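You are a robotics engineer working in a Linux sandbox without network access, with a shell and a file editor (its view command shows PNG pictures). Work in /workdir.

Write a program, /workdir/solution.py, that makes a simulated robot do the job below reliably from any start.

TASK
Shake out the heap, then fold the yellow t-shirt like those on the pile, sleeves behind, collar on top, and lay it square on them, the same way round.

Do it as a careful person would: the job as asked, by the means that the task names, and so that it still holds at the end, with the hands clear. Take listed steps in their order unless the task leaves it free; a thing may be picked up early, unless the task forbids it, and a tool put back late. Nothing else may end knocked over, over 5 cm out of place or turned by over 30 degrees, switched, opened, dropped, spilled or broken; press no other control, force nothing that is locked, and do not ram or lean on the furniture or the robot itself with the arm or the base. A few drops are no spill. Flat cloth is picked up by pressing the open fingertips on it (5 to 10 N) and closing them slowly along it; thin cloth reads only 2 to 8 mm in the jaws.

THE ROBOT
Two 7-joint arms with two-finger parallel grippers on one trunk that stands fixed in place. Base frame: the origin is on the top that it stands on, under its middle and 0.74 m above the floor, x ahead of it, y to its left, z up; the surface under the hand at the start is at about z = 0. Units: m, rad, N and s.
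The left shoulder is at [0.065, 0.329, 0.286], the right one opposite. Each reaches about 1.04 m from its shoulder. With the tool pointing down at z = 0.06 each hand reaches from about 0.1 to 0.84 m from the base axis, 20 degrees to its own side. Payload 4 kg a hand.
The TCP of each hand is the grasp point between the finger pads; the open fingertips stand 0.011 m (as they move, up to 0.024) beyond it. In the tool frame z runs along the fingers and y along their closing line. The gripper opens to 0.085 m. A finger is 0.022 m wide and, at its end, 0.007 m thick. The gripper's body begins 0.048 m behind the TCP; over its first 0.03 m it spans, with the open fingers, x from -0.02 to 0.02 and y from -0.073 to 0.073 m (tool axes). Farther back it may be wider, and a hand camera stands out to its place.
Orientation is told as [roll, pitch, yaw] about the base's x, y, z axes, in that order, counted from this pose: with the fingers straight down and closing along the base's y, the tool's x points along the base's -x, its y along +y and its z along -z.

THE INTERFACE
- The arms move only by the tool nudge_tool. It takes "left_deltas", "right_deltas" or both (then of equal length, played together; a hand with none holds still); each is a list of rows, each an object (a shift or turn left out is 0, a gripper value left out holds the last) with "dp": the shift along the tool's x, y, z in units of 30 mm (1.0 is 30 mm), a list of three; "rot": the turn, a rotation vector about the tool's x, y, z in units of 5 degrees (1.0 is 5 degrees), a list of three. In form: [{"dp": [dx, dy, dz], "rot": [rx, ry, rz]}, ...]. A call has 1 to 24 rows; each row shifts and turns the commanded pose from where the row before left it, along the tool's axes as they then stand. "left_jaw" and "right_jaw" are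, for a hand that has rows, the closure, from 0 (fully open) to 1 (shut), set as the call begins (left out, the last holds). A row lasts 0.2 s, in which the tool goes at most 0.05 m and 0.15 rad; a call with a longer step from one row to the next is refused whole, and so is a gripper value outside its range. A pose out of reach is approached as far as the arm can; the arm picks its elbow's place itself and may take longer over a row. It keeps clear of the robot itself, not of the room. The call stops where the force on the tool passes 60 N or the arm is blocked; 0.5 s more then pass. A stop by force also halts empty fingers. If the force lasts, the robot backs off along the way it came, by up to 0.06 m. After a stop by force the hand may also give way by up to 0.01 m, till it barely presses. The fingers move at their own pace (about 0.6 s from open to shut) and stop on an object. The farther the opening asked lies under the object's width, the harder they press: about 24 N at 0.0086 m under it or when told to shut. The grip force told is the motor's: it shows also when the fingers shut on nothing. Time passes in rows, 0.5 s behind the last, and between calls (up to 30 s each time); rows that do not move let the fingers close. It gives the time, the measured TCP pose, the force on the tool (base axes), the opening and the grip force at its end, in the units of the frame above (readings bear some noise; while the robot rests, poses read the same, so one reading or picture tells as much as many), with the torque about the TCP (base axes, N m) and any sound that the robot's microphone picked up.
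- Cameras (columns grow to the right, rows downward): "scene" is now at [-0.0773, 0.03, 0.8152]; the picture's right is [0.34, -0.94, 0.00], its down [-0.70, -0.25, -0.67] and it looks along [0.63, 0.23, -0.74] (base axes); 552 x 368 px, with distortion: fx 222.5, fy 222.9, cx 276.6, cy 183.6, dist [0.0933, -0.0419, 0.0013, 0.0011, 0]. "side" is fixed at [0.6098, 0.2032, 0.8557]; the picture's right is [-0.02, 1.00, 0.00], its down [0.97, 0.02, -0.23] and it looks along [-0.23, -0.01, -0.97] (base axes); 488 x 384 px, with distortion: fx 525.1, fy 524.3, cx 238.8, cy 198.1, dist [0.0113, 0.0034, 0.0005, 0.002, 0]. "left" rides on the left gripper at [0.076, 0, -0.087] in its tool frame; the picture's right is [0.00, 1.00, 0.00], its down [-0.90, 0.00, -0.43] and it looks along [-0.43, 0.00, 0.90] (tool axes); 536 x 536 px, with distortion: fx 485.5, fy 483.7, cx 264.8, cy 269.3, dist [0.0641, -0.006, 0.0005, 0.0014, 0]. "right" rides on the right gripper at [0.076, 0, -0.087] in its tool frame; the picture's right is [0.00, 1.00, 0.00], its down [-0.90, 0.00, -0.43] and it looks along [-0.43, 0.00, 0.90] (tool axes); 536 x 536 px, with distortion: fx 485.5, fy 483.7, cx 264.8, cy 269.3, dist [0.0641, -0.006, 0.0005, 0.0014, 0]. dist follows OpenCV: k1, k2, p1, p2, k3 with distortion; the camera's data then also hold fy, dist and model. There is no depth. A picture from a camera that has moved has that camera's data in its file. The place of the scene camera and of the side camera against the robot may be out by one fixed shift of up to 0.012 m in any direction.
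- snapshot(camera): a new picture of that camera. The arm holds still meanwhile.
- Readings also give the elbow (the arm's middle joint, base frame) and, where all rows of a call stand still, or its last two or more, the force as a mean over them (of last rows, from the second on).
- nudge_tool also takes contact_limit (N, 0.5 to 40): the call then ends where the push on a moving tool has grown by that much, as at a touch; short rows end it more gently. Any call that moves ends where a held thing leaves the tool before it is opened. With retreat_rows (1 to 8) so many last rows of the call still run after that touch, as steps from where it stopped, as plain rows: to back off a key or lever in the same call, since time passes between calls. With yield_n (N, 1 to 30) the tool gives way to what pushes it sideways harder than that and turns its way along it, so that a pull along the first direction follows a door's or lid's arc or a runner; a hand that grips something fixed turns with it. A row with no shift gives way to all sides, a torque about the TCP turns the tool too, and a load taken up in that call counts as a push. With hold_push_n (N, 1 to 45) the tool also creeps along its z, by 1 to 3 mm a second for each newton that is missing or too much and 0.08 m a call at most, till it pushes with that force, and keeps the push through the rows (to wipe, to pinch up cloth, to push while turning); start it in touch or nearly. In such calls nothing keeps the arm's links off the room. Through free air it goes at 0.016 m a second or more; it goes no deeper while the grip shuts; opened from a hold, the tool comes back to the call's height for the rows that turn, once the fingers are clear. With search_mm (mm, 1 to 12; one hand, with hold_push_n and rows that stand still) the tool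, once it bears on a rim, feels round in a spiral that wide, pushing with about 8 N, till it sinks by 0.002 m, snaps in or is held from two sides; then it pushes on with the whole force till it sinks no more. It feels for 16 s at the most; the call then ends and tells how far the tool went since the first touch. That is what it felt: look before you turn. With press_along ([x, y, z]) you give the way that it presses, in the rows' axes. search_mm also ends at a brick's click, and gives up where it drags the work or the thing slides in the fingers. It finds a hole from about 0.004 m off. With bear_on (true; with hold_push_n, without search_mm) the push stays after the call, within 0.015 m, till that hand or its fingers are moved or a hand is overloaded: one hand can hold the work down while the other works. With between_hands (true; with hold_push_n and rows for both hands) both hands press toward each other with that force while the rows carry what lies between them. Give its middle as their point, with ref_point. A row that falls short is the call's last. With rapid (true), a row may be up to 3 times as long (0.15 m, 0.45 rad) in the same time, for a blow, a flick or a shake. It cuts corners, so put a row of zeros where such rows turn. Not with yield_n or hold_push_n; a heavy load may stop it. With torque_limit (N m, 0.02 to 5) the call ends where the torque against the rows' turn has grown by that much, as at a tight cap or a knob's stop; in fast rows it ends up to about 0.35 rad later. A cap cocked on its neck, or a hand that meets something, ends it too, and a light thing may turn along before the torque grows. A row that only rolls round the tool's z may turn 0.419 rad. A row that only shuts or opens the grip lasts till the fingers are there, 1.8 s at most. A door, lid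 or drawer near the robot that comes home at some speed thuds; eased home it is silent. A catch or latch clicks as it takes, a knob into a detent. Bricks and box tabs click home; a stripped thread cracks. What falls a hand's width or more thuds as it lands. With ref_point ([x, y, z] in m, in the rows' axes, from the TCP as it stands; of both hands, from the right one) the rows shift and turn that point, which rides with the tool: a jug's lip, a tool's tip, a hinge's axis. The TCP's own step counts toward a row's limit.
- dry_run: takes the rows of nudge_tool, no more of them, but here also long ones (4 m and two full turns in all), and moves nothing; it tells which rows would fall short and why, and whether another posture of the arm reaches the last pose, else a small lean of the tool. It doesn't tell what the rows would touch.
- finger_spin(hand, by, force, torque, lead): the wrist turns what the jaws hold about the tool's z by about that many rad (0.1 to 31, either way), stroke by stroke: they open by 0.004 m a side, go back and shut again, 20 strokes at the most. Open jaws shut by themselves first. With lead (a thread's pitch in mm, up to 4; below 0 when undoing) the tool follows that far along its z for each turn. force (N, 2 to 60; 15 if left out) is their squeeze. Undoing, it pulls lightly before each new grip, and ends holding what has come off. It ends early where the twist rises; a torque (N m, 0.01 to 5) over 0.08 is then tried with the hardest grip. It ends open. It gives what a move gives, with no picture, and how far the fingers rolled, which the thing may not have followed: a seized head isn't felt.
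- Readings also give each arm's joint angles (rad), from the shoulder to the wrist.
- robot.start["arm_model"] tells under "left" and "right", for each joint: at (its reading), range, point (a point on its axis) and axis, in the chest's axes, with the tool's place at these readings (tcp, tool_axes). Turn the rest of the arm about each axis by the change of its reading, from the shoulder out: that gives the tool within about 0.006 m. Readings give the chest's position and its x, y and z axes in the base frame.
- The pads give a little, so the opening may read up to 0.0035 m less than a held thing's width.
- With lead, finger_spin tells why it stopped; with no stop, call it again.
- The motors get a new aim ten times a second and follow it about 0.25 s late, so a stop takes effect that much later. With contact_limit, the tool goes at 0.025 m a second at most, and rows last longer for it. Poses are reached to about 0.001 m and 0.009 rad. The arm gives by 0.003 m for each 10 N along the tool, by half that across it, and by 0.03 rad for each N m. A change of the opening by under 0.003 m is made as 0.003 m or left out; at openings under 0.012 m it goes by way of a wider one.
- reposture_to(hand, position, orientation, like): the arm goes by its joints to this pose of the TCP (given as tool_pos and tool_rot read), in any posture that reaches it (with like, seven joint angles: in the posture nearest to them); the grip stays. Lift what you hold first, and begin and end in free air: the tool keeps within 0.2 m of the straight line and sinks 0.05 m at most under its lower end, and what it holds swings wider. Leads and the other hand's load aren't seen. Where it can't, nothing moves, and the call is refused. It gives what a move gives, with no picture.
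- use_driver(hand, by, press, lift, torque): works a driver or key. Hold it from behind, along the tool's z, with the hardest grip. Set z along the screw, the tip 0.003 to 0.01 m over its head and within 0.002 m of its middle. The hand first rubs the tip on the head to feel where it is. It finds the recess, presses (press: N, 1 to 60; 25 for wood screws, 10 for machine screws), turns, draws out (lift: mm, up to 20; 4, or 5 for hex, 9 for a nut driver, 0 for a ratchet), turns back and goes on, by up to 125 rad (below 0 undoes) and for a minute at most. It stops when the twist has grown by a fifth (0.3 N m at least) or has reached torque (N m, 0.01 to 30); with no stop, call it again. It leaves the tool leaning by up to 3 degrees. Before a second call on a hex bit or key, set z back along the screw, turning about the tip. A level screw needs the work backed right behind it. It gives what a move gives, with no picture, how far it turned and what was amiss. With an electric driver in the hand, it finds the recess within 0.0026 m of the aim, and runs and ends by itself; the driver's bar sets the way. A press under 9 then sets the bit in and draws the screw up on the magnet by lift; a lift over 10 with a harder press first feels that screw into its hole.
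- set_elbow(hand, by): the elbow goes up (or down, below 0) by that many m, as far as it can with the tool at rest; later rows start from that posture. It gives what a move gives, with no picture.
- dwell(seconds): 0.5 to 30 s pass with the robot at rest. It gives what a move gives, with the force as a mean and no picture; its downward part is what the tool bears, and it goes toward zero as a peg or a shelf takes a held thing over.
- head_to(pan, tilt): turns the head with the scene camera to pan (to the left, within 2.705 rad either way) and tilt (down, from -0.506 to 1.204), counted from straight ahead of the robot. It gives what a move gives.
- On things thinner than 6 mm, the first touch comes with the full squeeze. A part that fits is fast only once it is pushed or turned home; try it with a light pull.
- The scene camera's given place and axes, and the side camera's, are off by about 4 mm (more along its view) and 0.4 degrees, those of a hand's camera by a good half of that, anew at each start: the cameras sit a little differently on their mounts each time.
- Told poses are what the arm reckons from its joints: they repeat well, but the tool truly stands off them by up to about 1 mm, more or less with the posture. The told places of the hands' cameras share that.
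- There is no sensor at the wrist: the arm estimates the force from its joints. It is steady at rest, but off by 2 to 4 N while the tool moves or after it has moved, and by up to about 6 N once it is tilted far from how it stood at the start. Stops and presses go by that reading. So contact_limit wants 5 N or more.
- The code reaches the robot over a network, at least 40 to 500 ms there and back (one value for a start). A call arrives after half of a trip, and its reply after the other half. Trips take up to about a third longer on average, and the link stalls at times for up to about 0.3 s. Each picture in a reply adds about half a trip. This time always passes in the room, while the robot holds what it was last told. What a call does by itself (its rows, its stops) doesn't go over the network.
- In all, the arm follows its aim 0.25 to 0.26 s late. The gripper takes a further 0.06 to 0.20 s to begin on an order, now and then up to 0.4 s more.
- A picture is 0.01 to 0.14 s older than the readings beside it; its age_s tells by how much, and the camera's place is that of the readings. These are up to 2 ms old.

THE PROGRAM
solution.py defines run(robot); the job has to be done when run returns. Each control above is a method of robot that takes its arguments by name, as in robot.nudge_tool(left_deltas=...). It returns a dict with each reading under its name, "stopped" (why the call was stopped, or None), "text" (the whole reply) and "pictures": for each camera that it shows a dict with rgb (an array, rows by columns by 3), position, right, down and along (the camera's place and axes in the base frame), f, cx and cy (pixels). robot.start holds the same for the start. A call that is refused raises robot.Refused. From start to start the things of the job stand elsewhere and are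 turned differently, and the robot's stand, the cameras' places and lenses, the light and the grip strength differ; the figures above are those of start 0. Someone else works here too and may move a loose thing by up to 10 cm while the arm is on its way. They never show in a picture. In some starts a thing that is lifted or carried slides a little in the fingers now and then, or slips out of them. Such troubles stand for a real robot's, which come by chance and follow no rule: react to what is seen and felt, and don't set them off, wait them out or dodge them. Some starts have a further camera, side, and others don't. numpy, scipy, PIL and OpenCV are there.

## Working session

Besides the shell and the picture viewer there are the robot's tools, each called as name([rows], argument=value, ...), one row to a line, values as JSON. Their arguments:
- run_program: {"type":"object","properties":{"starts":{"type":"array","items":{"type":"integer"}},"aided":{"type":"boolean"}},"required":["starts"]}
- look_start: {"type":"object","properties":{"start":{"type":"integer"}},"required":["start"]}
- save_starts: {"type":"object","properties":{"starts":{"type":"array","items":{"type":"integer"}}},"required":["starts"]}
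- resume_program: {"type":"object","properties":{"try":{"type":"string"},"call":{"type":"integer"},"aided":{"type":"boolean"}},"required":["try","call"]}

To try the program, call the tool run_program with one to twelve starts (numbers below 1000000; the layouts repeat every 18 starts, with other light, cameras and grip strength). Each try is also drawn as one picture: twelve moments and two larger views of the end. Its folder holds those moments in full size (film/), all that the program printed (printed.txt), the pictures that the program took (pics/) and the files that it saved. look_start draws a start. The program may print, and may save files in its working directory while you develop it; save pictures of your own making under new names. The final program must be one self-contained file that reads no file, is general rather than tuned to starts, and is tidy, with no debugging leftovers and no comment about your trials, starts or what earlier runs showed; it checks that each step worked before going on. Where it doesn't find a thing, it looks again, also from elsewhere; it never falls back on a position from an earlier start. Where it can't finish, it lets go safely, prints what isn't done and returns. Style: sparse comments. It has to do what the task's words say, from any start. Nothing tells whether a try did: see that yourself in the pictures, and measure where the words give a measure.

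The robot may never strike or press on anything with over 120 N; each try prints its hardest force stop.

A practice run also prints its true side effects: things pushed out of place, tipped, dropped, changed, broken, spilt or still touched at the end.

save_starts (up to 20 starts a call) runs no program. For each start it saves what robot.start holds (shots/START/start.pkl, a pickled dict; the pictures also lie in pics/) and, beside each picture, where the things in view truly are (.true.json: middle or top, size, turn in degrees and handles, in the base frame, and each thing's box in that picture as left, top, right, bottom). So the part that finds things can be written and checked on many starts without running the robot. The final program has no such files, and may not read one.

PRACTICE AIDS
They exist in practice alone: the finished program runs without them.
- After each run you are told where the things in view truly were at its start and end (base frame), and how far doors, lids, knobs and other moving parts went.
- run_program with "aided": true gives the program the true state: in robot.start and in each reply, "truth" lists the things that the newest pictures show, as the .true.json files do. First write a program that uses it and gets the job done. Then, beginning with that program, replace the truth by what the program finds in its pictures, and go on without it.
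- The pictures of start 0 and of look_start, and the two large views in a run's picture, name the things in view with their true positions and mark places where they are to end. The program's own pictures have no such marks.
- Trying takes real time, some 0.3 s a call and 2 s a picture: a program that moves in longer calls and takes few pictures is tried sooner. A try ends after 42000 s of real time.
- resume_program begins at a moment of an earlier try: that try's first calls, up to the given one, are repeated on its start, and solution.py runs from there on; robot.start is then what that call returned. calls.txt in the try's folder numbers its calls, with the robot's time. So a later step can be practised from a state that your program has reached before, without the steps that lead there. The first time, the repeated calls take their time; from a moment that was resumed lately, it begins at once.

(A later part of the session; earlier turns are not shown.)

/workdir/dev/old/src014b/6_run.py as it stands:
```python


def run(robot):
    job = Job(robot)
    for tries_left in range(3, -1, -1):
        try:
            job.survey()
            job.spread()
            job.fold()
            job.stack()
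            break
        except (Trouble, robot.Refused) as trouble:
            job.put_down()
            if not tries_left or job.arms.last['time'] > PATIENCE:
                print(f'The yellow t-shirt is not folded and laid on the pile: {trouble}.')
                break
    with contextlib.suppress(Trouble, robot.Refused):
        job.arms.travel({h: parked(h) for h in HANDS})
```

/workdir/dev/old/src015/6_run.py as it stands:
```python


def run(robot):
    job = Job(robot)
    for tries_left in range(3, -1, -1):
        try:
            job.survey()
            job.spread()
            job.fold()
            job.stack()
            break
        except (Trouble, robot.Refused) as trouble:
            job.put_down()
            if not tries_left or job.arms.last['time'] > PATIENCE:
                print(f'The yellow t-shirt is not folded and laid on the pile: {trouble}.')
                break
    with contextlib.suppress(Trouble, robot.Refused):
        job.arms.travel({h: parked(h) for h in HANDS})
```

```bash
cd /workdir/dev; cat src/6_run.py; cat hd.py; cat sh2.py
```

```text
def run(robot):
    job = Job(robot)
    steps = {'found': job.survey, 'shaken out': job.spread, 'folded': job.fold, 'laid neatly on the pile': job.stack}
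    for tries_left in range(3, -1, -1):
        undone = list(steps)
        try:
            while undone:
                steps[undone[0]]()
                undone.pop(0)
            break
        except (Trouble, robot.Refused) as trouble:
            job.put_down()
            if not tries_left or job.arms.last['time'] > PATIENCE:
                print(f"The yellow t-shirt is not {', not '.join(undone)}: {trouble}.")
                break
    with contextlib.suppress(Trouble, robot.Refused):
        job.arms.travel({h: parked(h) for h in HANDS})
# yellow in front of the hanging packet, from the hand cameras
from fe import *
R=[]
for run in sorted(glob.glob('../runs/01[34568]_start*')):
    S=int(run.split('start')[-1]); T=truepile(S)
    fs=[f for f in sorted(glob.glob(run+'/pics/*.png')) if '/000_' not in f and 'scene' not in f]; last=None
    for a,b in zip(fs,fs[1:]):
        if not(a.endswith('left.png') and b.endswith('right.png')): continue
        js=[json.load(open(x[:-3]+'json')) for x in (a,b)]; tips=[]
        for j in js:
            r,d,al=(np.array(j[k]) for k in ('right','down','along')); x=unit(-0.903*d-0.43*al); z=unit(-0.43*d+0.903*al)
            tips.append(np.array(j['position'])-0.076*x+(0.087+TIP)*z)
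        if all(0.2<t[2]<0.28 and norm(t[:2]-T.middle)<0.16 for t in tips) and 0.1<norm(tips[0]-tips[1])<0.18: last=(a,b,tips)
    if not last: continue
    a,b,tips=last; way=-perp(unit((tips[0]-tips[1])[:2])); mid=(tips[0]+tips[1])/2; out=[]
    for f in (a,b):
        v=bare(f); v.clear[:]=1; z=mid[2]-0.1; *hsv,seen=v.on(z); y=opened(yellow(*hsv)&seen&(hsv[1]>0.6),0.004)
        s,t=Frame(mid[:2],-way).local(GRID)
        # ahead of the plane through the camera and a line 25 mm before the fingertips
        c=v.picture['position']; sc=(c[:2]-mid[:2])@way; edge=sc+(0.022-sc)*(c[2]-z)/(c[2]-mid[2])
        out.append([area(y&(np.abs(t)<0.13)&(s>max(edge,0.03)+m)&(s<0.2))*1e4 for m in (0,0.015)])
    R.append((max(o[0] for o in out),run[8:],np.round(out,1).tolist()))
for r in sorted(R)[::-1][:22]: print(*r[1:])
print(len(R))
from fe import *
R=[]
for run in sorted(glob.glob('../runs/01[34568]_start*')):
    S=int(run.split('start')[-1]); T=truepile(S); Ls=pairs(run)
    if os.path.exists(run+'/log.txt') and 'DONE' not in open(run+'/log.txt').read(): continue
    try:
        L=Ls[-1]; P=[Pile(x) for x in Ls[::-1][1:6] if abs(x[0].picture['position'][2]-0.5)*abs(x[0].picture['position'][2]-0.42)<5e-4 and area(vote(x,blue,0.044)[0]>0.4)>0.028][0]
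        C=Cloth(L,ALL,P.top+0.015); K=Packet(C,P.way)
    except Exception as e: continue
    D=lambda m:cv2.distanceTransform((~m).astype(np.uint8),cv2.DIST_L2,5)*CELL
    s=Frame(P.middle,P.way).local(GRID)[0]; bare_=D(C.mask)*P.mask; ov=D(P.mask)*C.mask
    cs=[sample(D(C.mask),K.frame.at(K.length/2,k*K.width/2)) for k in (1,-1)]
    R.append((bare_.max(),run[8:],'bare collar %.0f fold %.0f over %.0f corners %.0f %.0f fill %.2f L %.0f dL %+.0f'%(bare_[s<0].max()*1e3,bare_[s>0].max()*1e3,ov.max()*1e3,cs[0]*1e3,cs[1]*1e3,C.area/K.length/K.width,K.length*1e3,(K.length-P.length)*1e3)))
for r in sorted(R)[::-1]: print(*r[1:])
```

```bash
cd /workdir/dev; cat src/2_see.py src/3_shape.py; cat fe.py
```

```text
# Pictures are resampled onto a level plane, as maps whose rows run along x and whose columns run along y.

CELL = 0.002
CORNER = vec(-0.1, -0.7)
GRID = CORNER + CELL * np.stack(np.meshgrid(np.arange(560), np.arange(760), indexing='ij'), -1)


def project(picture, points):
    d = points - np.asarray(picture['position'])
    depth = d @ np.asarray(picture['along'])
    x, y = (d @ np.asarray(picture[k]) / np.maximum(depth, 1e-3) for k in ('right', 'down'))
    k1, k2, p1, p2, k3 = picture.get('dist', [0] * 5)
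    r2 = np.minimum(x * x + y * y, 3.0)
    scale = 1 + r2 * (k1 + r2 * (k2 + r2 * k3))
    u = picture['f'] * (x * scale + 2 * p1 * x * y + p2 * (r2 + 2 * x * x)) + picture['cx']
    v = picture.get('fy', picture['f']) * (y * scale + p1 * (r2 + 2 * y * y) + 2 * p2 * x * y) + picture['cy']
    return np.where((r2 < 2.6)[..., None], np.stack([u, v], -1), -100.0), depth


def disc(radius):
    n = 2 * int(round(radius / CELL)) + 1
    return cv2.getStructuringElement(cv2.MORPH_ELLIPSE, (n, n))


def grown(mask, radius):
    return cv2.distanceTransform((~mask).astype(np.uint8), cv2.DIST_L2, 5) * CELL <= radius


def opened(mask, radius):
    return cv2.morphologyEx(mask.astype(np.uint8), cv2.MORPH_OPEN, disc(radius)) > 0


def closed(mask, radius):
    return cv2.morphologyEx(mask.astype(np.uint8), cv2.MORPH_CLOSE, disc(radius)) > 0


def blurred(chart, size):
    return cv2.GaussianBlur(chart, (0, 0), size / CELL)


def blob(mask):
    """The largest patch of the mask, with its holes filled."""
    contours, _ = cv2.findContours(mask.astype(np.uint8), cv2.RETR_EXTERNAL, cv2.CHAIN_APPROX_NONE)
    out = np.zeros(mask.shape, np.uint8)
    if contours:
        cv2.drawContours(out, [max(contours, key=cv2.contourArea)], 0, 1, -1)
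    return out > 0


def outline(mask):
    contours, _ = cv2.findContours(mask.astype(np.uint8), cv2.RETR_EXTERNAL, cv2.CHAIN_APPROX_NONE)
    return CORNER + CELL * max(contours, key=cv2.contourArea)[:, 0, ::-1]


def polygon(points):
    out = np.zeros(GRID.shape[:2], np.uint8)
    cv2.fillPoly(out, [np.int32(np.round((points - CORNER) / CELL))[:, ::-1].copy()], 1)
    return out > 0


def hull(mask):
    return polygon(cv2.convexHull(outline(mask).astype(np.float32))[:, 0])


def sample(chart, points):
    i, j = np.moveaxis(np.int32(np.round((points - CORNER) / CELL)), -1, 0)
    return chart[np.clip(i, 0, chart.shape[0] - 1), np.clip(j, 0, chart.shape[1] - 1)]


def area(mask):
    return mask.sum() * CELL ** 2


class View:
    """One picture, without the parts that the robot hides."""

    def __init__(self, camera, picture, readings):
        self.camera, self.picture, self.maps = camera, picture, {}
        rows, columns = picture['rgb'].shape[:2]
        self.clear = np.zeros((rows, columns), np.uint8)
        self.clear[2:-2, 2:-2] = 1
        if camera in HANDS:
            v, u = (np.mgrid[:rows, :columns] - vec(picture['cy'], picture['cx'])[:, None, None]) / picture['f']
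            between = 0.32 if readings.get(camera + '_grip_width', FULL) > 0.08 else -1
            self.clear[(v > 0.12) & (np.abs(u) > between)] = 0
        parts = [(POSTS[0], POSTS[4], 0.075)]
        for h in HANDS:
            tcp, elbow = vec(*readings[h + '_tool_pos']), vec(*readings[h + '_elbow'])
            R = Rotation.from_euler('xyz', readings[h + '_tool_rot']).as_matrix() @ DOWN
            wrist = tcp - HAND * R[:, 2]
            parts += [(SHOULDER[h] * vec(1, 1, 0), SHOULDER[h], 0.06), (SHOULDER[h], elbow, 0.07), (elbow, wrist, 0.06)]
            if h != camera:
                parts += [(wrist, tcp, 0.075), (tcp + R @ CAMERA, tcp + R @ CAMERA - 0.04 * R[:, 2], 0.06)]
        for a, b, radius in parts:
            for pixel, depth in zip(*project(picture, np.linspace(a, b, 16))):
                if depth > 0.1 and pixel[0] != -100:
                    cv2.circle(self.clear, tuple(int(c) for c in pixel), int(picture['f'] * radius / depth), 0, -1)

    def on(self, z):
        """Hue, saturation and value on the plane at height z, and where they are seen."""
        if z not in self.maps:
            pixels = project(self.picture, np.dstack([GRID, np.full(GRID.shape[:2], z)]))[0].astype(np.float32)
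            rgb = cv2.GaussianBlur(np.ascontiguousarray(self.picture['rgb']), (0, 0), 0.7)
            rgb = cv2.remap(rgb, pixels, None, cv2.INTER_LINEAR).astype(np.float32) / 255
            seen = cv2.remap(self.clear, pixels, None, cv2.INTER_NEAREST) > 0
            self.maps = {z: (*cv2.split(cv2.cvtColor(rgb, cv2.COLOR_RGB2HSV)), seen)}
        return self.maps[z]


def green(hue, sat, val):
    return (hue > 72) & (hue < 178) & (sat > 0.06) & (val > 0.08)


def blue(hue, sat, val):
    return (hue > 190) & (hue < 232) & (sat > 0.25) & (val > 0.1)


def red(hue, sat, val):
    return ((hue < 17) | (hue > 345)) & (sat > 0.5) & (val > 0.35)


def yellow(hue, sat, val):
    """Cloth is told from wood and floor by comparison with the picture's strongest yellow."""
    sure = (hue > 34) & (hue < 60) & (sat > 0.56) & (val > 0.3)
    usual, full = (np.median(hue[sure]), np.percentile(sat[sure], 65)) if sure.sum() > 500 else (45, 0.78)
    return (hue > usual - 12) & (hue < usual + 16) & (sat > 0.76 * full) & (val > 0.1)


def vote(views, colour, z):
    """The share of the views that see the colour at each place, and where any sees; hand cameras come first."""
    count, total = np.zeros((2,) + GRID.shape[:2], np.float32)
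    for view in views:
        *hsv, seen = view.on(z)
        weight = seen * (1.0 if view.camera in HANDS else 0.01)
        count += weight * colour(*hsv)
        total += weight
    return count / np.maximum(total, 1e-6), total > 0


def find_table(views):
    """Where the table's top is."""
    bare = opened(vote(views, green, 0.0)[0] > 0.4, 0.008)
    if area(bare) < 0.1:
        raise Trouble('the table is not in sight')
    return hull(closed(bare, 0.02))


class Cloth:
    """The yellow shirt's shape as seen from above."""

    def __init__(self, views, within, z=0.003):
        self.views, self.z = views, z
        share, seen = vote(views, yellow, z)
        mask = opened(blurred(share * within, 0.002) > 0.55, 0.002)
        if area(blob(mask)) < 0.012:
            raise Trouble('the yellow t-shirt is not in sight')
        motif = opened(vote(views, red, z)[0] > 0.4, 0.004) & hull(blob(mask))
        self.mask = blob(closed(mask | grown(motif, 0.008), 0.004) if motif.any() else mask)
        self.area = area(self.mask)
        self.motif = area(motif & self.mask)
        self.outline = outline(self.mask)
        self.middle = GRID[self.mask].mean(0)
        self.whole = area(grown(self.mask, 0.006) & ~seen) < 0.0004

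    def covers(self, points):
        return sample(self.mask, points)

    def edge(self, start, way, length):
        """The last point of the cloth on a ray, or None."""
        points = start + np.arange(0, length, 0.001)[:, None] * way
        inside = np.flatnonzero(self.covers(points))
        return points[inside[-1]] if len(inside) else None

    def tip(self, near, way, radius):
        """The point of the outline about a place that lies farthest along a way."""
        points = self.outline[norm(self.outline - near, axis=1) < radius]
        return points[np.argmax(points @ way)] if len(points) else near


def box(points, way):
    """Middle, length along the way and width of the points' bounding box."""
    along, across = points @ way, points @ perp(way)
    middle = (along.max() + along.min()) / 2 * way + (across.max() + across.min()) / 2 * perp(way)
    return middle, np.ptp(along), np.ptp(across)


def long_axis(points):
    angles = np.arange(0, math.pi, 0.005)
    a, b = np.ptp(points @ heading(angles).T, axis=0), np.ptp(points @ perp(heading(angles)).T, axis=0)
    return heading(angles[np.argmin(np.where(a >= b, a * b, np.inf))])


class Pile:
    """The top shirt of the pile: its height, middle, size and the way that its collar points."""

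    def __init__(self, views, top=None):
        if top is None:
            heights = np.arange(0.02, 0.091, 0.01)
            blur = [self.blur(views, z) for z in heights]
            i = int(np.clip(np.argmin(blur), 1, len(heights) - 2))
            bend = blur[i - 1] + blur[i + 1] - 2 * blur[i]
            top = heights[i] + 0.005 * np.clip((blur[i - 1] - blur[i + 1]) / max(bend, 1e-9), -1, 1) + 0.008
        self.top = top
        self.mask = blob(opened(vote(views, blue, top - 0.008)[0] > 0.4, 0.004))
        if not 0.02 < area(self.mask) < 0.08:
            raise Trouble('the pile is not in sight')
        points = outline(self.mask)
        way = long_axis(points)
        self.middle, self.length, self.width = box(points, way)
        ends = [self.notch(points, way * s) for s in (1, -1)]
        self.way = way if ends[0] > ends[1] else -way

    @staticmethod
    def blur(views, z):
        share = vote(views, blue, z)[0]
        return area((share > 0.2) & (share < 0.8) & grown(blob(share > 0.8), 0.03))

    def notch(self, points, way):
        """How far an end falls short of a straight edge; a collar has a dip and sloping shoulders."""
        along, across = (points - self.middle) @ way, (points - self.middle) @ perp(way)
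        end = (along > 0.25 * self.length) & (np.abs(across) < 0.4 * self.width)
        return self.length / 2 - along[end].mean()

    def corners(self, margin):
        a, b = self.way * (self.length / 2 + margin), perp(self.way) * (self.width / 2 + margin)
        return self.middle + np.array([a + b, a - b, -a - b, -a + b])


# The shirt's own frame: s runs from the hem to the collar, t across it.

LENGTH, HALF, SLEEVE = 0.436, 0.158, 0.21
FOLD = 0.094                      # half the packet's width
TOLERANCE = 0.03                  # in the packet's size and place, with what the cameras add
TOP_EDGE = ([0, 0.03, 0.054, 0.064, 0.137, SLEEVE], LENGTH - vec(0.015, 0.011, 0, 0.01, 0.042, 0.07))
OPEN_SIDE = np.linspace((0.03, HALF + 0.001), (0.21, HALF + 0.006), 19)
FOLDED_SIDE = np.linspace((0.05, FOLD), (0.38, FOLD), 19)


def top_edge(t):
    return np.interp(np.abs(t), *TOP_EDGE)


class Frame:
    """Where the shirt lies: the middle of its hem, and the way from the collar to the hem."""

    def __init__(self, hem, way):
        self.hem, self.way, self.across = hem, way, perp(way)

    def at(self, s, t=0.0):
        return self.hem - np.multiply.outer(s, self.way) + np.multiply.outer(t, self.across)

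    def local(self, points):
        return (self.hem - points) @ self.way, (points - self.hem) @ self.across

    def other_end(self):
        return Frame(self.at(LENGTH), -self.way)

    def fitted(self, cloth, sides=(OPEN_SIDE, OPEN_SIDE)):
        """The frame moved so that the shirt's ends, and the known points (s, |t|) of its two sides, fit the cloth."""
        inner = cv2.distanceTransform(cloth.mask.astype(np.uint8), cv2.DIST_L2, 5)
        outer = cv2.distanceTransform((~cloth.mask).astype(np.uint8), cv2.DIST_L2, 5)
        distance = (outer - inner) * CELL
        edges = []
        for side, known in zip((1, -1), sides):
            t = np.arange(0.005, 0.135 if known is OPEN_SIDE else FOLD - 0.015, 0.01)
            edges += [np.c_[0 * t, side * t], np.c_[top_edge(t), side * t], known * (1, side)]
        edges = np.concatenate(edges)

        def moved(x):
            way = heading(bearing(self.way) + x[2] / 0.2)
            return Frame(self.at(LENGTH / 2) + x[:2] + way * LENGTH / 2, way)

        def misfit(x):
            return map_coordinates(distance, ((moved(x).at(*edges.T) - CORNER) / CELL).T, order=1, mode='nearest')

        x = np.zeros(3)
        for scale in (0.015, 0.004):
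            x = least_squares(lambda y: misfit(y - 1), x + 1, loss='soft_l1', f_scale=scale, diff_step=1e-3).x - 1
        return moved(x)

    def side(self, cloth, side, s):
        """How far the cloth reaches to one side at each s."""
        points = [cloth.edge(self.at(a), side * self.across, 0.3) for a in np.atleast_1d(s)]
        return np.array([0.0 if p is None else side * self.local(p)[1] for p in points])

    def ends(self, cloth, t, start=-0.08):
        """The least and the greatest s of the cloth at each t."""
        s = np.arange(start, 0.55, 0.001)
        inside = [s[cloth.covers(self.at(s, a + 0 * s))] for a in np.atleast_1d(t)]
        return np.array([(a.min(), a.max()) if len(a) else (0.0, 0.0) for a in inside]).T


def corners(cloth):
    points = cv2.approxPolyDP(cloth.outline.astype(np.float32), 0.005, True)[:, 0].astype(float)
    ring = heading(np.arange(24) * math.pi / 12) * 0.025
    return points[cloth.covers(points[:, None] + ring).mean(1) < 0.45]


def find_hem(cloth, expected=None):
    """The nearly straight edge between two square corners that is most like the hem, and how like it is."""
    best, found, points = 0.0, None, corners(cloth)
    t, s = np.linspace(-1, 1, 21), np.linspace(0.02, 0.15, 8)
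    for i, a in enumerate(points):
        for b in points[:i]:
            half = norm(a - b) / 2
            if not 0.85 < half / HALF < 1.08:
                continue
            way = perp(unit(a - b))
            frame = Frame((a + b) / 2, way * np.sign(way @ (a - cloth.middle)))
            edge = max((cloth.covers(frame.at(0.016 - bow * (1 - t * t), t * (half - 0.02)))
                        & ~cloth.covers(frame.at(-0.014 - bow * (1 - t * t), t * half))).mean() - 3 * abs(bow)
                       for bow in (-0.012, 0, 0.012, 0.024))
            sides = [(cloth.covers(frame.at(s, k * (half - 0.015 - 0.1 * s)))
                      & ~cloth.covers(frame.at(s, k * (half + 0.015 + 0.15 * s)))).mean() for k in (1, -1)]
            score = edge * (0.5 + 0.25 * sum(sides)) - 0.5 * abs(half / HALF - 1)
            if expected is not None and expected.way @ frame.way > 0.9 and norm(expected.hem - frame.hem) < 0.1:
                score += 0.15
            if score > best:
                best, found = score, frame
    return found, best


def lies_flat(cloth, frame):
    """Whether the body lies spread out with both sleeves beside it."""
    t, s = np.linspace(-0.12, 0.12, 13), np.arange(0.03, 0.21, 0.02)
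    low, high = frame.ends(cloth, t)
    sides = np.array([frame.side(cloth, k, s) for k in (1, -1)])
    sleeves = [frame.side(cloth, k, np.arange(0.27, 0.38, 0.02)).max() for k in (1, -1)]
    return (np.abs(low).max() < 0.02 and np.abs(high - top_edge(t)).max() < 0.022
            and np.abs(sides - HALF - 0.03 * s).max() < 0.022 and min(sleeves) > 0.178)


def lies_folded(cloth, frame, side):
    """Whether the shirt has its full length and a straight fold on that side; the hem's half may be narrower."""
    t, s = vec(-0.04, 0, 0.04), np.arange(0.04, 0.39, 0.02)
    low, high = frame.ends(cloth, t)
    wider = frame.side(cloth, side, s) - FOLD
    return (np.abs(low).max() < 0.03 and np.abs(high - top_edge(t)).max() < 0.03
            and wider.max() < 0.027 and (wider > np.where(s < 0.2, -0.042, -0.03)).all())


class Packet:
    """The folded shirt: its middle, size and the way that its collar points, which is near the given one."""

    def __init__(self, cloth, way):
        ways = heading(bearing(way) + np.arange(-0.3, 0.3, 0.005))
        spans = [np.subtract(*np.percentile(cloth.outline @ w.T, [93, 7], axis=0)) for w in (ways, perp(ways))]
        self.way = ways[np.argmin(spans[0] + 2 * spans[1])]
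        self.middle, self.length, self.width = box(cloth.outline, self.way)
        self.cloth, self.frame = cloth, Frame(self.middle, self.way)

    def like(self, pile):
        """Whether it is square, front up and of the pile's size."""
        return (self.cloth.motif > 0.0015 and self.cloth.area > 0.8 * self.length * self.width
                and max(abs(self.width - pile.width), abs(self.length - pile.length)) < TOLERANCE)

    def creases(self):
        """The area of its front on which every view shows the shading of a ridge."""
        front = ~grown(~self.cloth.mask, 0.022) & (self.frame.local(GRID)[0] > 0.065 - self.length / 2)
        shaded = []
        for view in self.cloth.views:
            *hsv, seen = view.on(self.cloth.z)
            plain = (front & seen & ~grown(~yellow(*hsv), 0.008)).astype(np.float32)
            light = plain * np.log(hsv[2] + 0.02)
            fine, broad = (blurred(light, size) / np.maximum(blurred(plain, size), 1e-3) for size in (0.003, 0.02))
            shaded.append(area(plain * np.abs(fine - broad) > 0.05))
        return min(shaded)

    def beyond(self, pile):
        """How far each corner lies outside the pile's edges, along it and across it."""
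        signs = np.array([(1, 1), (1, -1), (-1, -1), (-1, 1)])
        points = self.middle + (signs * (self.length, self.width) / 2) @ [self.way, perp(self.way)]
        reach = (points - pile.middle) @ np.array([pile.way, perp(pile.way)]).T * signs
        return reach - vec(pile.length, pile.width) / 2
# runs without a log: python3 fe.py RUN starts -> flat/strip/packet/final sheet and measures
from vl import *
def bare(f):
    p=load(f); v=View.__new__(View); v.camera=f.split('_')[-1][:-4]; v.picture=p; v.maps={}; v.n=int(os.path.basename(f)[:3]); v.file=f
    r,c=p['rgb'].shape[:2]; v.clear=np.zeros((r,c),np.uint8); v.clear[2:-2,2:-2]=1
    y,x=(np.mgrid[:r,:c]-vec(p['cy'],p['cx'])[:,None,None])/p['f']; v.clear[(y>0.12)&(np.abs(x)>0.32)]=0
    return v
def pairs(run):
    fs=[f for f in sorted(glob.glob(run+'/pics/*.png')) if '/000_' not in f and 'scene' not in f]; out=[]
    for a,b in zip(fs,fs[1:]):
        if a.endswith('left.png') and b.endswith('right.png') and all(json.load(open(x[:-3]+'json'))['position'][2]>0.405 for x in (a,b)): out.append([bare(a),bare(b)])
    return out
ALL=np.ones(GRID.shape[:2],bool)
def truepile(S):
    b=lay.truth(int(S)%18)['folded blue t-shirt']; P=Pile.__new__(Pile); P.middle=np.array(b['centre'][:2]); P.way=heading(math.radians(b['yaw']+90)); P.top,P.length,P.width=0.052,0.229,0.189
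    return P
if __name__=='__main__':
    px=int(os.environ.get('PX',300)); ims=[]
    for S in sys.argv[2:]:
        Ls=pairs(f'../runs/{sys.argv[1]}_start{S}'); T=truepile(S); L=Ls[-1]
        P=[Pile(x) for x in Ls[::-1][1:4] if x[0].picture['position'][2]<0.55 and abs(x[0].picture['position'][2]-0.5)*abs(x[0].picture['position'][2]-0.42)<1e-3 and area(vote(x,blue,0.044)[0]>0.4)>0.025][0]
        K=Packet(Cloth(L,ALL,P.top+0.015),P.way)
        print(S,'size %.0f x %.0f (pile seen %.0f x %.0f) fill %.2f turn %+.1f crease %.1f'%(K.length*1e3,K.width*1e3,P.length*1e3,P.width*1e3,K.cloth.area/K.length/K.width,math.degrees(wrap(bearing(K.way)-bearing(T.way))),K.creases()*1e4),'corners vs seen pile',(K.beyond(P)*1e3).round().astype(int).tolist(),'worst vs true %.0f'%(np.abs(K.beyond(T)).max()*1e3))
        for v in L:
            u,w=project(v.picture,vec(*T.middle,0.06))[0].astype(int); im=np.pad(v.picture['rgb'][...,::-1],((200,200),(200,200),(0,0)))[w+60:w+340,u+60:u+340]
            im=cv2.resize(im,(px,px),interpolation=cv2.INTER_CUBIC); cv2.putText(im,S,(3,18),0,0.6,(0,0,0),2); ims.append(im)
    sheet(ims,4)
```

```bash
cd /workdir/dev; cat src/1_arm.py src/4_plan.py; cat mk.sh all.sh
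```

```text
"""Shake out the yellow t-shirt, fold it, and lay it on the pile.

The heap is lifted by two far corners and laid out, lifted again by its hem and laid flat on its
front. Both sides are folded in, the collar end is folded over, and the packet is carried to the pile.
"""
import contextlib
import math

import cv2
import numpy as np
from scipy.ndimage import map_coordinates
from scipy.optimize import least_squares
from scipy.spatial.transform import Rotation

HANDS = ('left', 'right')
SIDE = {'left': 1.0, 'right': -1.0}
SHOULDER = {h: np.array([0.06, 0.33 * SIDE[h], 0.286]) for h in HANDS}
UPPER, FORE, HAND = 0.421, 0.314, 0.309
TIP = 0.0237                      # TCP to fingertips at small openings
FULL = 0.085
CAMERA = np.array([0.076, 0.0, -0.087])
DOWN = np.diag([-1.0, 1.0, -1.0])
UP = np.array([0.0, 0.0, 1.0])
norm = np.linalg.norm


class Trouble(Exception):
    """A step went wrong in a way that a fresh look may mend."""


class Missed(Trouble):
    """The cloth lies much as it did, and the step can be tried again."""


class Slipped(Trouble):
    """A hand has lost the cloth."""


class OutOfReach(Trouble):
    """An arm can't get to its pose by this way."""


def vec(*a):
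    return np.array(a, float)


def unit(v):
    return v / np.maximum(norm(v, axis=-1, keepdims=True), 1e-9)


def heading(a):
    return np.stack([np.cos(a), np.sin(a)], -1)


def bearing(v):
    return np.arctan2(v[..., 1], v[..., 0])


def perp(v):
    return np.stack([-v[..., 1], v[..., 0]], -1)


def wrap(a):
    return (a + math.pi) % (2 * math.pi) - math.pi


def swing(old, new):
    """The turn between two lines from the right hand to the left that doesn't cross the arms."""
    return wrap(bearing(new) - math.pi / 2) - wrap(bearing(old) - math.pi / 2)


def over(v):
    return np.maximum(v, 0)


def mixes(*choices):
    return [a.ravel() for a in np.meshgrid(*choices)]


# A pose is [x, y, z, yaw, lean x, lean y]; the lean is the way the fingers point, in rad off the vertical.

def tilt(lean):
    v = np.stack([lean[..., 1], -lean[..., 0], 0 * lean[..., 0]], -1)
    return Rotation.from_rotvec(v.reshape(-1, 3)).as_matrix().reshape(v.shape + (3,))


def axes(q):
    c, s = np.cos(q[..., 3]), np.sin(q[..., 3])
    o = 0 * c
    return tilt(q[..., 4:]) @ np.stack([-c, -s, o, -s, c, o, o, o, o - 1], -1).reshape(c.shape + (3, 3))


def to_pose(h, p, R, roll=0.0):
    """The pose at p with axes R whose yaw puts the last joint nearest to roll."""
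    lean = unit(R[..., :2, 2]) * np.arccos(np.clip(-R[..., 2:, 2], -1, 1))
    yaw = bearing(-(np.swapaxes(tilt(lean), -1, -2) @ R)[..., 0])
    q = np.concatenate([p, yaw[..., None], lean], -1)
    q[..., 3] += 2 * math.pi * SIDE[h] * np.round((roll_joint(h, q) - roll) / (2 * math.pi))
    return q


def shifted(q, dz=0.0, dxy=(0.0, 0.0)):
    return q + vec(dxy[0], dxy[1], dz, 0, 0, 0)


def fingertips(q):
    return q[:3] + TIP * axes(q)[:, 2]


def azimuth(h, q):
    d = q[..., :2] - HAND * np.sin(q[..., 4:]) - SHOULDER[h][:2]
    return np.arctan2(d[..., 1], np.maximum(d[..., 0], 0.02))


def roll_joint(h, q):
    return math.pi - SIDE[h] * (q[..., 3] - azimuth(h, q))


def posture(h, q, R):
    """Elbow, wrist, shoulder-to-wrist distance and wrist bend, with the elbow up."""
    wrist = q[..., :3] - HAND * R[..., 2]
    span = norm(wrist - SHOULDER[h], axis=-1, keepdims=True)
    e = (wrist - SHOULDER[h]) / span
    c = np.minimum(span, UPPER + FORE - 1e-3)
    a = np.clip((UPPER ** 2 - FORE ** 2 + c * c) / (2 * c), -UPPER, UPPER)
    elbow = SHOULDER[h] + a * e + np.sqrt(UPPER ** 2 - a * a) * unit(UP - e * e[..., 2:])
    return elbow, wrist, span[..., 0], np.arccos(np.clip((unit(wrist - elbow) * R[..., 2]).sum(-1), -1, 1))


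HAND_BALLS = np.array([[0, 0, 0, .022], [0, .035, -.05, .03], [0, -.035, -.05, .03], [.072, .03, -.105, .028],
                       [.072, -.03, -.105, .028], [0, 0, -.1, .048], [0, 0, -.16, .048], [0, 0, -.23, .05]])
RADII = np.r_[HAND_BALLS[:, 3], np.full(7, 0.055)]
POSTS = np.array([[0, 0, .04], [0, 0, .12], [-.01, 0, .2], [-.04, 0, .3], [-.06, 0, .45], [-.08, 0, .6], [-.06, 0, .78]]
                 + [[.06, y, z] for y in (-.33, .33) for z in (.04, .12, .2, .286)])


def balls(h, q, R=None):
    R = axes(q) if R is None else R
    elbow, wrist, _, _ = posture(h, q, R)
    links = [wrist + (elbow - wrist) * t for t in (0, .25, .5, .75, 1)]
    links += [elbow + (SHOULDER[h] - elbow) * t for t in (.25, .5)]
    return np.concatenate([q[..., None, :3] + HAND_BALLS[:, :3] @ np.swapaxes(R, -1, -2), np.stack(links, -2)], -2)


def gaps(a, b):
    """Distances between two sets of points, along their last two axes."""
    square = (a * a).sum(-1)[..., :, None] + (b * b).sum(-1)[..., None, :] - 2 * a @ np.swapaxes(b, -1, -2)
    return np.sqrt(over(square))


def clearance(left, right):
    return (gaps(balls('left', left), balls('right', right)) - RADII[:, None] - RADII).min((-1, -2))


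def roll_cost(roll):
    return (over(np.abs(roll) - 2.65) / 0.25) ** 2


def strain(h, q):
    """Zero for an easy pose; it grows near the arm's limits, an upright upper arm and the robot's posts."""
    R = axes(q)
    elbow, wrist, span, bend = posture(h, q, R)
    radius = norm(wrist[..., :2] - SHOULDER[h][:2], axis=-1)
    ahead = ((elbow - SHOULDER[h])[..., :2] * unit((wrist - SHOULDER[h])[..., :2])).sum(-1)
    room = (gaps(balls(h, q, R), POSTS) - RADII[:, None] - 0.05).min((-1, -2))
    return ((over(span - 0.70) / 0.02) ** 2 + (over(0.26 - span) / 0.01) ** 2 + (over(bend - 1.65) / 0.2) ** 2
            + roll_cost(roll_joint(h, q)) + (over(0.04 - room) / 0.015) ** 2
            + (over(0.24 - radius) / 0.12) ** 2 + (over(0.08 - ahead) / 0.12) ** 2)


def poses_at(point, yaws, leans, gap=0.0):
    """Poses with the fingertips over the point and their lowest corner at its height."""
    q = np.zeros((len(leans), 6))
    q[:, :3], q[:, 3], q[:, 4:] = point, yaws, leans
    R = axes(q)
    q[:, :3] -= TIP * R[:, :, 2]
    q[:, 2] += 0.011 * np.abs(R[:, 2, 0]) + (gap / 2 + 0.007) * np.abs(R[:, 2, 1])
    return q


LEANS = np.array([(a, b) for a in np.arange(-8, 9) * 0.12 for b in np.arange(-8, 9) * 0.12 if a * a + b * b < 1])


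def carry_options(h, point, yaw, lean=(0.0, 0.0), before=None):
    q = poses_at(point, yaw, LEANS + lean)
    most = 1.2 if point[2] > 0.12 else 0.9
    cost = strain(h, q) + 3 * (LEANS ** 2).sum(1) + 20 * over(norm(q[:, 4:], axis=1) - most)
    if before is not None:
        cost += ((q[:, 4:] - before[4:]) ** 2).sum(1)
    return q, cost


def slide(yaw, inward, gap):
    """How far a hand slides inward before it shuts, so that its inner finger doesn't drag the shirt outward."""
    closing = perp(heading(yaw))
    share = (closing * inward).sum(-1, keepdims=True)
    return closing * share * np.abs(share) * gap / 2


def lean_cost(lean):
    return 5 * lean ** 2 + 20 * lean ** 4


def pinch_guess(h, points, inward):
    """A quick guess at the cost of many pinches, from the sideways lean that the arm's reach asks for."""
    lean = np.arange(-6, 7) * 0.1
    wrists = points[:, None] + (HAND + TIP) * np.sin(lean)[:, None] * perp(inward)[:, None]
    span = norm(wrists - SHOULDER[h][:2], axis=-1)
    cost = lean_cost(lean) + (over(span - 0.72) / 0.035) ** 2 + (over(0.25 - span) / 0.02) ** 2
    return cost.min(1) + (over(0.17 - points[:, 0]) / 0.05) ** 2


def pinch_options(h, xy, inward, slack, later=(), scoop=0.0, gap=0.0, centred=False):
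    """Pinches that close on xy along the inward way, give or take slack, with the outer finger a little lower.

    later lists the places that the hand will go to, each with the turn it will have made by then.
    If centred, a turned or leaning hand is shifted so that its fingers' lowest corners straddle the way.
    """
    base = bearing(inward) - math.pi / 2
    base += round((SIDE[h] * math.pi - base) / math.pi) * math.pi
    half, off, lean, dip = mixes([-1, 0, 1], np.linspace(-slack, slack, 7), np.arange(-7, 8) * 0.09,
                                 np.unique([scoop, scoop / 2]))
    yaws = base + half * math.pi + off
    leans = lean[:, None] * heading(yaws) + dip[:, None] * heading(bearing(inward) + off)
    q = poses_at(vec(*xy, 0), yaws, leans, gap)
    q[:, :2] -= slide(yaws, inward, gap)
    if centred:
        corner = np.interp(lean, [-0.4, -0.12, 0.12, 0.4], [-0.008, 0, 0, 0.008])
        q[:, :2] += np.outer(gap / 2 * np.sin(off), perp(inward)) + corner[:, None] * heading(yaws)
    roll = roll_joint(h, q)
    cost = strain(h, q) + lean_cost(lean) + 2 * off ** 2 + 8 * (scoop - dip) + 0.01 * roll ** 2
    rolls = [roll_joint(h, q * vec(0, 0, 0, 1, 0, 0) + vec(*place, 0, turn, 0, 0)) for place, turn in later]
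    return q, cost + over(roll_cost(np.array([roll + 2 * SIDE[h] * off, *rolls])).max(0) - roll_cost(roll))


def look_options(h, target, height, aside):
    """Poses whose camera looks down at the target, preferably from the hand's own side."""
    dx, dy, rise, turn = mixes(np.arange(-5, 4) * 0.07, np.arange(-7, 8) * 0.05, [0.0, -0.08], [-0.6, 0.0, 0.6])
    offset = np.stack([dx, dy, height + rise], 1)
    along = -unit(offset)
    outward = np.c_[heading(bearing(target - SHOULDER[h][:2]) + turn), 0 * turn]
    upward = unit(outward - (outward * along).sum(1, keepdims=True) * along)
    x, z = unit(0.903 * upward - 0.43 * along), unit(0.903 * along + 0.43 * upward)
    R = np.stack([x, np.cross(z, x), z], -1)
    q = to_pose(h, vec(*target, 0) + offset - R @ CAMERA, R)
    return q, strain(h, q) + 20 * (dx ** 2 + (dy - aside * SIDE[h]) ** 2) - 8 * rise + 0.3 * turn ** 2


def choose(options, room=0.03, keep=40, lift=0.0, before=None):
    """The cheapest poses and their cost; the arms keep clear there, when lifted and on the way from before."""
    def passed(h, q):
        return [q] + ([shifted(q, lift)] if lift else []) + ([(q + before[h]) / 2] if before else [])

    order = {h: np.argsort(cost)[:keep] for h, (_, cost) in options.items()}
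    best = {h: options[h][0][order[h][0]] for h in options}
    if len(options) < 2 or clearance(*(np.array(passed(h, best[h])) for h in HANDS)).min() > room:
        return best, sum(cost.min() for _, cost in options.values())
    (ql, cl), (qr, cr) = [(options[h][0][order[h]], options[h][1][order[h]]) for h in HANDS]
    apart = np.inf
    for left, right in zip(passed('left', ql), passed('right', qr)):
        a, b = balls('left', left), balls('right', right)
        between = gaps(a.reshape(-1, 3), b.reshape(-1, 3)).reshape(len(a), -1, len(b), len(RADII))
        apart = np.minimum(apart, (between - RADII[:, None, None] - RADII).min((1, 3)))
    total = cl[:, None] + cr + (over(room - apart) / 0.012) ** 2
    i, j = np.unravel_index(total.argmin(), total.shape)
    if apart[i, j] < room / 2 and keep < 160:
        return choose(options, room, 160, lift, before)
    return {'left': ql[i], 'right': qr[j]}, total[i, j]


def parked(h):
    return vec(0.38, 0.5 * SIDE[h], 0.3, SIDE[h] * (math.pi + 0.4), 0, 0)


def or_parked(options):
    return {h: options.get(h, (parked(h)[None], np.zeros(1))) for h in HANDS}


class Arms:
    """Both arms, moved through lists of stages; a stage maps each moving hand to a pose."""

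    def __init__(self, robot):
        self.robot, self.last, self.aim = robot, {}, {}
        self.settle(robot.start)

    def pose(self, h):
        R = Rotation.from_euler('xyz', self.last[h + '_tool_rot']).as_matrix() @ DOWN
        return to_pose(h, vec(*self.last[h + '_tool_pos']), R, self.last[h + '_joint angles'][6])

    def settle(self, readings):
        """Takes the aims afresh from readings made at rest."""
        self.last = {**self.last, **readings}
        self.aim = {h: self.pose(h) for h in HANDS}

    def opening(self, h):
        return self.last[h + '_grip_width']

    def rows(self, stages, step, turn):
        now, rows = {h: self.aim[h] for h in stages[0]}, []
        for stage, size in zip(stages, np.broadcast_to(step, len(stages))):
            change = {h: stage[h] - now[h] for h in now}
            n = max(1, *(math.ceil(max(norm(d[:3]) / size, norm(d[3:]) / turn) - 1e-6) for d in change.values()))
            rows += [{h: now[h] + change[h] * (i + 1) / n for h in now} for i in range(n)]
            now = stage
        return rows

    def call(self, rows, jaws=None, **options):
        """One nudge; tells whether it ran to its end."""
        for h in rows[0]:
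            q = np.array([self.aim[h]] + [row[h] for row in rows])
            R = axes(q)
            back = np.swapaxes(R[:-1], 1, 2)
            shifts = (back @ np.diff(q[:, :3], axis=0)[..., None])[..., 0] / 0.03
            turns = Rotation.from_matrix(back @ R[1:]).as_rotvec() / math.radians(5)
            options[h + '_deltas'] = [{'dp': s.tolist(), 'rot': t.tolist()} for s, t in zip(shifts, turns)]
            if jaws and h in jaws:
                options[h + '_jaw'] = 1 - jaws[h] / FULL
        self.last = self.robot.nudge_tool(**options)
        whole = not self.last['stopped'] and 'out of reach' not in self.last['text']
        for h in rows[0]:
            self.aim[h] = rows[-1][h].copy() if whole else self.pose(h)
            if whole and 'hold_push_n' in options:
                self.aim[h][:3] = self.pose(h)[:3] + 0.0003 * options['hold_push_n'] * axes(self.aim[h])[:, 2]
        return whole

    def move(self, stages, step=0.045, jaws=None, rapid=False, holding=False):
        """Plays the stages, passing by rows that are out of reach."""
        turn, options = (0.35, {'rapid': True}) if rapid else (0.135, {})
        rows, misses = self.rows(stages, step, turn), 0
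        while rows:
            part = rows[:math.ceil(len(rows) / math.ceil(len(rows) / 24))]
            if self.call(part, jaws, **options):
                rows = rows[len(part):]
                continue
            stopped = self.last['stopped'] or ''
            if stopped and 'left the tool' not in stopped:
                raise Trouble(stopped)
            if stopped and holding:
                raise Slipped('the shirt slipped out of a hand')
            misses += 1
            off = [sum(norm((row[h] - self.aim[h]) * vec(1, 1, 1, .2, .2, .2)) for h in row) for row in part]
            rest = rows[np.argmin(off) + misses:]
            if not rest and max(norm(rows[-1][h][:3] - self.aim[h][:3]) for h in rows[-1]) < 0.015:
                return
            if misses > 4:
                raise OutOfReach('a pose is out of reach')
            rest = rest or rows[-1:]
            rows = self.rows(rest[:1], max(np.atleast_1d(step)), turn) + rest[1:]

    def travel(self, goal, jaws=None):
        """Takes the empty hands to the goal by a way on which the arms keep clear of each other."""
        now, goal = dict(self.aim), {**self.aim, **goal}
        high = {h: shifted(now[h], over(min(goal[h][2], 0.3) - now[h][2])) for h in HANDS}
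        above = {h: shifted(goal[h], over(min(now[h][2], 0.3) - goal[h][2])) for h in HANDS}
        ways = [[goal], [high, above, goal]]
        for a, b in (HANDS, HANDS[::-1]):
            ways += [[{a: goal[a], b: now[b]}, goal], [{a: now[a], b: parked(b)}, {a: goal[a], b: parked(b)}, goal]]
        ways.append([{h: parked(h) for h in HANDS}, goal])
        least = min(0.04, clearance(now['left'], now['right']), clearance(goal['left'], goal['right']))

        def cost(way):
            rows = self.rows(way, 0.03, 0.15)
            q = {h: np.array([row[h] for row in rows]) for h in HANDS}
            tight = over(least - 0.003 - clearance(q['left'], q['right']).min())
            return len(rows) * 0.02 + (tight / 0.005) ** 2 + sum(strain(h, q[h]).max() for h in HANDS)

        try:
            self.move(min(ways, key=cost), 0.09, jaws, rapid=True)
        except OutOfReach:
            for h in HANDS:
                self.reposture(h, parked(h))
            self.move([goal], 0.09, jaws, rapid=True)

    def reposture(self, h, q):
        """Goes to the pose by the joints, in the plain elbow-up posture that the reach model assumes."""
        R = axes(q)
        elbow, wrist, _, bend = posture(h, q, R)
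        upper, fore = unit(elbow - SHOULDER[h]), unit(wrist - elbow)
        like = [-SIDE[h] * azimuth(h, q), math.acos(upper[2]), 0, math.acos(min(upper @ fore, 1)), 0, bend,
                roll_joint(h, q)]
        try:
            self.last = self.robot.reposture_to(hand=h, position=q[:3].tolist(), like=[float(a) for a in like],
                                                orientation=Rotation.from_matrix(R @ DOWN).as_euler('xyz').tolist())
        except self.robot.Refused:
            return
        self.aim[h] = self.pose(h)

    def wound_up(self, limit):
        return [h for h in HANDS if abs(self.last[h + '_joint angles'][2]) > limit]

    def unwind(self, limit):
        for h in self.wound_up(limit):
            self.reposture(h, self.aim[h])

    def raise_elbows(self):
        """Lifts an elbow that has swung in toward the other arm or the trunk."""
        for h in HANDS:
            elbow, wrist, _, _ = posture(h, self.aim[h], axes(self.aim[h]))
            if SIDE[h] * (elbow - self.last[h + '_elbow'])[:2] @ perp(unit((wrist - SHOULDER[h])[:2])) > 0.045:
                self.last = self.robot.set_elbow(hand=h, by=0.3)


GRIP = 0.072                      # from the middle to each hand at the collar end
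ROOM = 0.02                       # between the arms, where they work side by side


class Lay:
    """A way to lay the shirt: half its outline, the s of the hands, their span and its hanging length.

    The pinches that follow are points (s, t), mirrored in t: at its sides for one hand, and with a weight
    at its ends for both.
    """

    def __init__(self, half, held, span, hang, ends, sides=()):
        self.outline = np.array(half + [(s, -t) for s, t in half[::-1]])
        self.held, self.span, self.hang, self.ends = held, span, hang, ends
        self.sides = [(s, k * t) for s, t in sides for k in (1, -1)]


AT_HEM, AT_COLLAR, AT_PACKET = (0.0, 0.14, 1.0), (0.42, GRIP, 1.0), (-0.018, GRIP, 2.0)
FLAT = [(-0.005, 0.16), (0.22, 0.168), (0.27, 0.195), (0.365, 0.21), (0.44, 0.06)]
FROM_TIPS = Lay([(-0.03, 0.19), (0.2, 0.2), (0.33, 0.22)], 0.31, 0.40, 0.31, [AT_HEM])
FROM_COLLAR = Lay(FLAT, 0.42, 0.125, 0.42, [AT_HEM, AT_COLLAR])
FROM_HEM = Lay(FLAT, 0.021, 0.285, 0.425, [AT_COLLAR, AT_PACKET], [(0.025, 0.15), (0.35, 0.195)])


class Room:
    """The table's top and where other things stand on it."""

    def __init__(self, views):
        self.top = find_table(views)
        self.things = np.zeros_like(self.top)

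    def update(self, views, cloth):
        bare, seen = vote(views, green, 0.0)
        shown = seen & (vote(views, yellow, 0.003)[0] < 0.2) & ~grown(cloth.mask, 0.004)
        self.things = np.where(shown, opened(self.top & shown & (bare < 0.3), 0.008), self.things)

    def weigh(self, options):
        """Adds to each pose's cost how near the hand comes to the table and the things on it."""
        q, cost = options
        hand = q[:, None, :3] + HAND_BALLS[1:, :3] @ np.swapaxes(axes(q), 1, 2)
        level = 0.06 * sample(self.things, hand[..., None, :2] + heading(np.arange(6)) * 0.015).any(-1)
        return q, cost + (over(level + HAND_BALLS[1:, 3] - 0.008 - hand[..., 2]).max(1) / 0.006) ** 2

    def pinch_cost(self, points, inward, slack):
        """How hard it is to pinch at each hand's point; arms that would cross count as hard."""
        options = {h: self.weigh(pinch_options(h, p, inward, slack)) for h, p in points.items()}
        paths = [np.linspace(SHOULDER[h][:2], points.get(h, parked(h)[:2]), 30) for h in HANDS]
        return choose(or_parked(options), ROOM, 25, 0.1)[1] + 25 * (gaps(*paths).min() < 0.03)

    def best_hand(self, point, inward):
        """The cost of a pinch by the hand that finds it easier, and that hand."""
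        return min((self.pinch_cost({h: point}, inward, 0.3), h) for h in HANDS)

    def cost(self, frame, lay):
        """How hard the arms would find the pinches on a shirt that lies there."""
        ends = [weight * self.pinch_cost({h: frame.at(max(s, 0.02), SIDE[h] * t) for h in HANDS}, frame.way, 0.3)
                for s, t, weight in lay.ends]
        return 2 * sum(ends) + sum(self.best_hand(frame.at(*point), frame.across)[0] for point in lay.sides)

    def crowding(self, lay, ways):
        """For each way and each place of the hem on a 1 cm grid, how much of the shirt would lie badly."""
        cost = (4.0 * self.things + 4.0 * ~self.top + 3 * (GRID[..., 0] < 0.02)).astype(np.float32)
        for post in (*SHOULDER.values(), vec(0.02, 0, 0), vec(0.06, 0, 0)):
            cost[norm(GRID - post[:2], axis=-1) < 0.055] = 4
        cost, charts = cv2.blur(cost, (5, 5))[::5, ::5], []
        touched = [(s, k * t, weight) for s, t, weight in lay.ends + [(lay.held, lay.span / 2, 1)] for k in (1, -1)]
        touched += [(s, t, 1) for s, t in lay.sides]
        cells = np.moveaxis(np.indices((111, 111)), 0, -1) * 0.01
        for way in ways:
            frame = Frame(vec(0.55, 0.55), way)
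            kernel = np.zeros(cells.shape[:2], np.float32)
            cv2.fillPoly(kernel, [np.int32(np.round(frame.at(*lay.outline.T) / 0.01))[:, ::-1].copy()], 1)
            for s, t, weight in touched:
                kernel += 8 * weight * over(1 - norm(cells - frame.at(s, t), axis=-1) / 0.045)
            charts.append(cv2.filter2D(cost, -1, kernel, borderType=cv2.BORDER_REPLICATE) / 20)
        return np.array(charts)

    def place(self, lay, like=None, mirrored=False):
        """The best frame to lay the shirt in, with the left hand at t > 0 unless mirrored."""
        half = lay.span / 2 * (-1 if mirrored else 1)
        ways, hems = heading(np.radians(np.arange(0, 360, 10))), GRID[::5, ::5]
        crowd = self.crowding(lay, ways)
        if like:
            crowd += [15 * norm(Frame(hems, w).at(0.2) - like.at(0.2), axis=-1) ** 2 + 1 - w @ like.way for w in ways]
        k, i, j = np.nonzero(crowd < crowd.min() + 25)
        frames, crowd = Frame(hems[i, j], ways[k]), crowd[k, i, j]
        guess = crowd + sum(np.minimum(*(pinch_guess(h, frames.at(*point), frames.across) for h in HANDS))
                            for point in lay.sides)
        for s, t, weight in lay.ends + [(lay.held, half, 1)]:
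            guess += weight * sum(pinch_guess(h, frames.at(s, SIDE[h] * t), frames.way) for h in HANDS)
            guess += 8 * over(-0.1 - frames.way[:, 0] * np.sign(t))
        best, found = np.inf, None
        for _ in range(30):
            n = guess.argmin()
            if guess[n] > best - 0.5:
                break
            frame = Frame(frames.hem[n], frames.way[n])
            drawn = frame.way * np.sign(LENGTH / 2 - lay.held)
            ends = {h: carry_options(h, vec(*frame.at(lay.held, SIDE[h] * half) + 0.04 * drawn, 0.03),
                                     SIDE[h] * math.pi, -0.5 * drawn) for h in HANDS}
            cost = crowd[n] + self.cost(frame, lay) + choose({h: self.weigh(ends[h]) for h in HANDS})[1]
            if max(guess[n], cost) < best:
                best, found = max(guess[n], cost), frame
            guess[(k == k[n]) & (norm(frames.hem - frame.hem, axis=1) < 0.021)] = np.inf
        return found
cat /workdir/dev/src/[1-8]*.py /workdir/dev/$1 > /workdir/solution.py
export OMP_NUM_THREADS=1 OPENBLAS_NUM_THREADS=1; python3 t1.py 0 1 2 3 4 5 6 7 8 > /tmp/a.txt 2>&1 & python3 t1.py 9 10 11 12 13 14 15 16 17 > /tmp/b.txt 2>&1; wait; cat /tmp/a.txt /tmp/b.txt
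```

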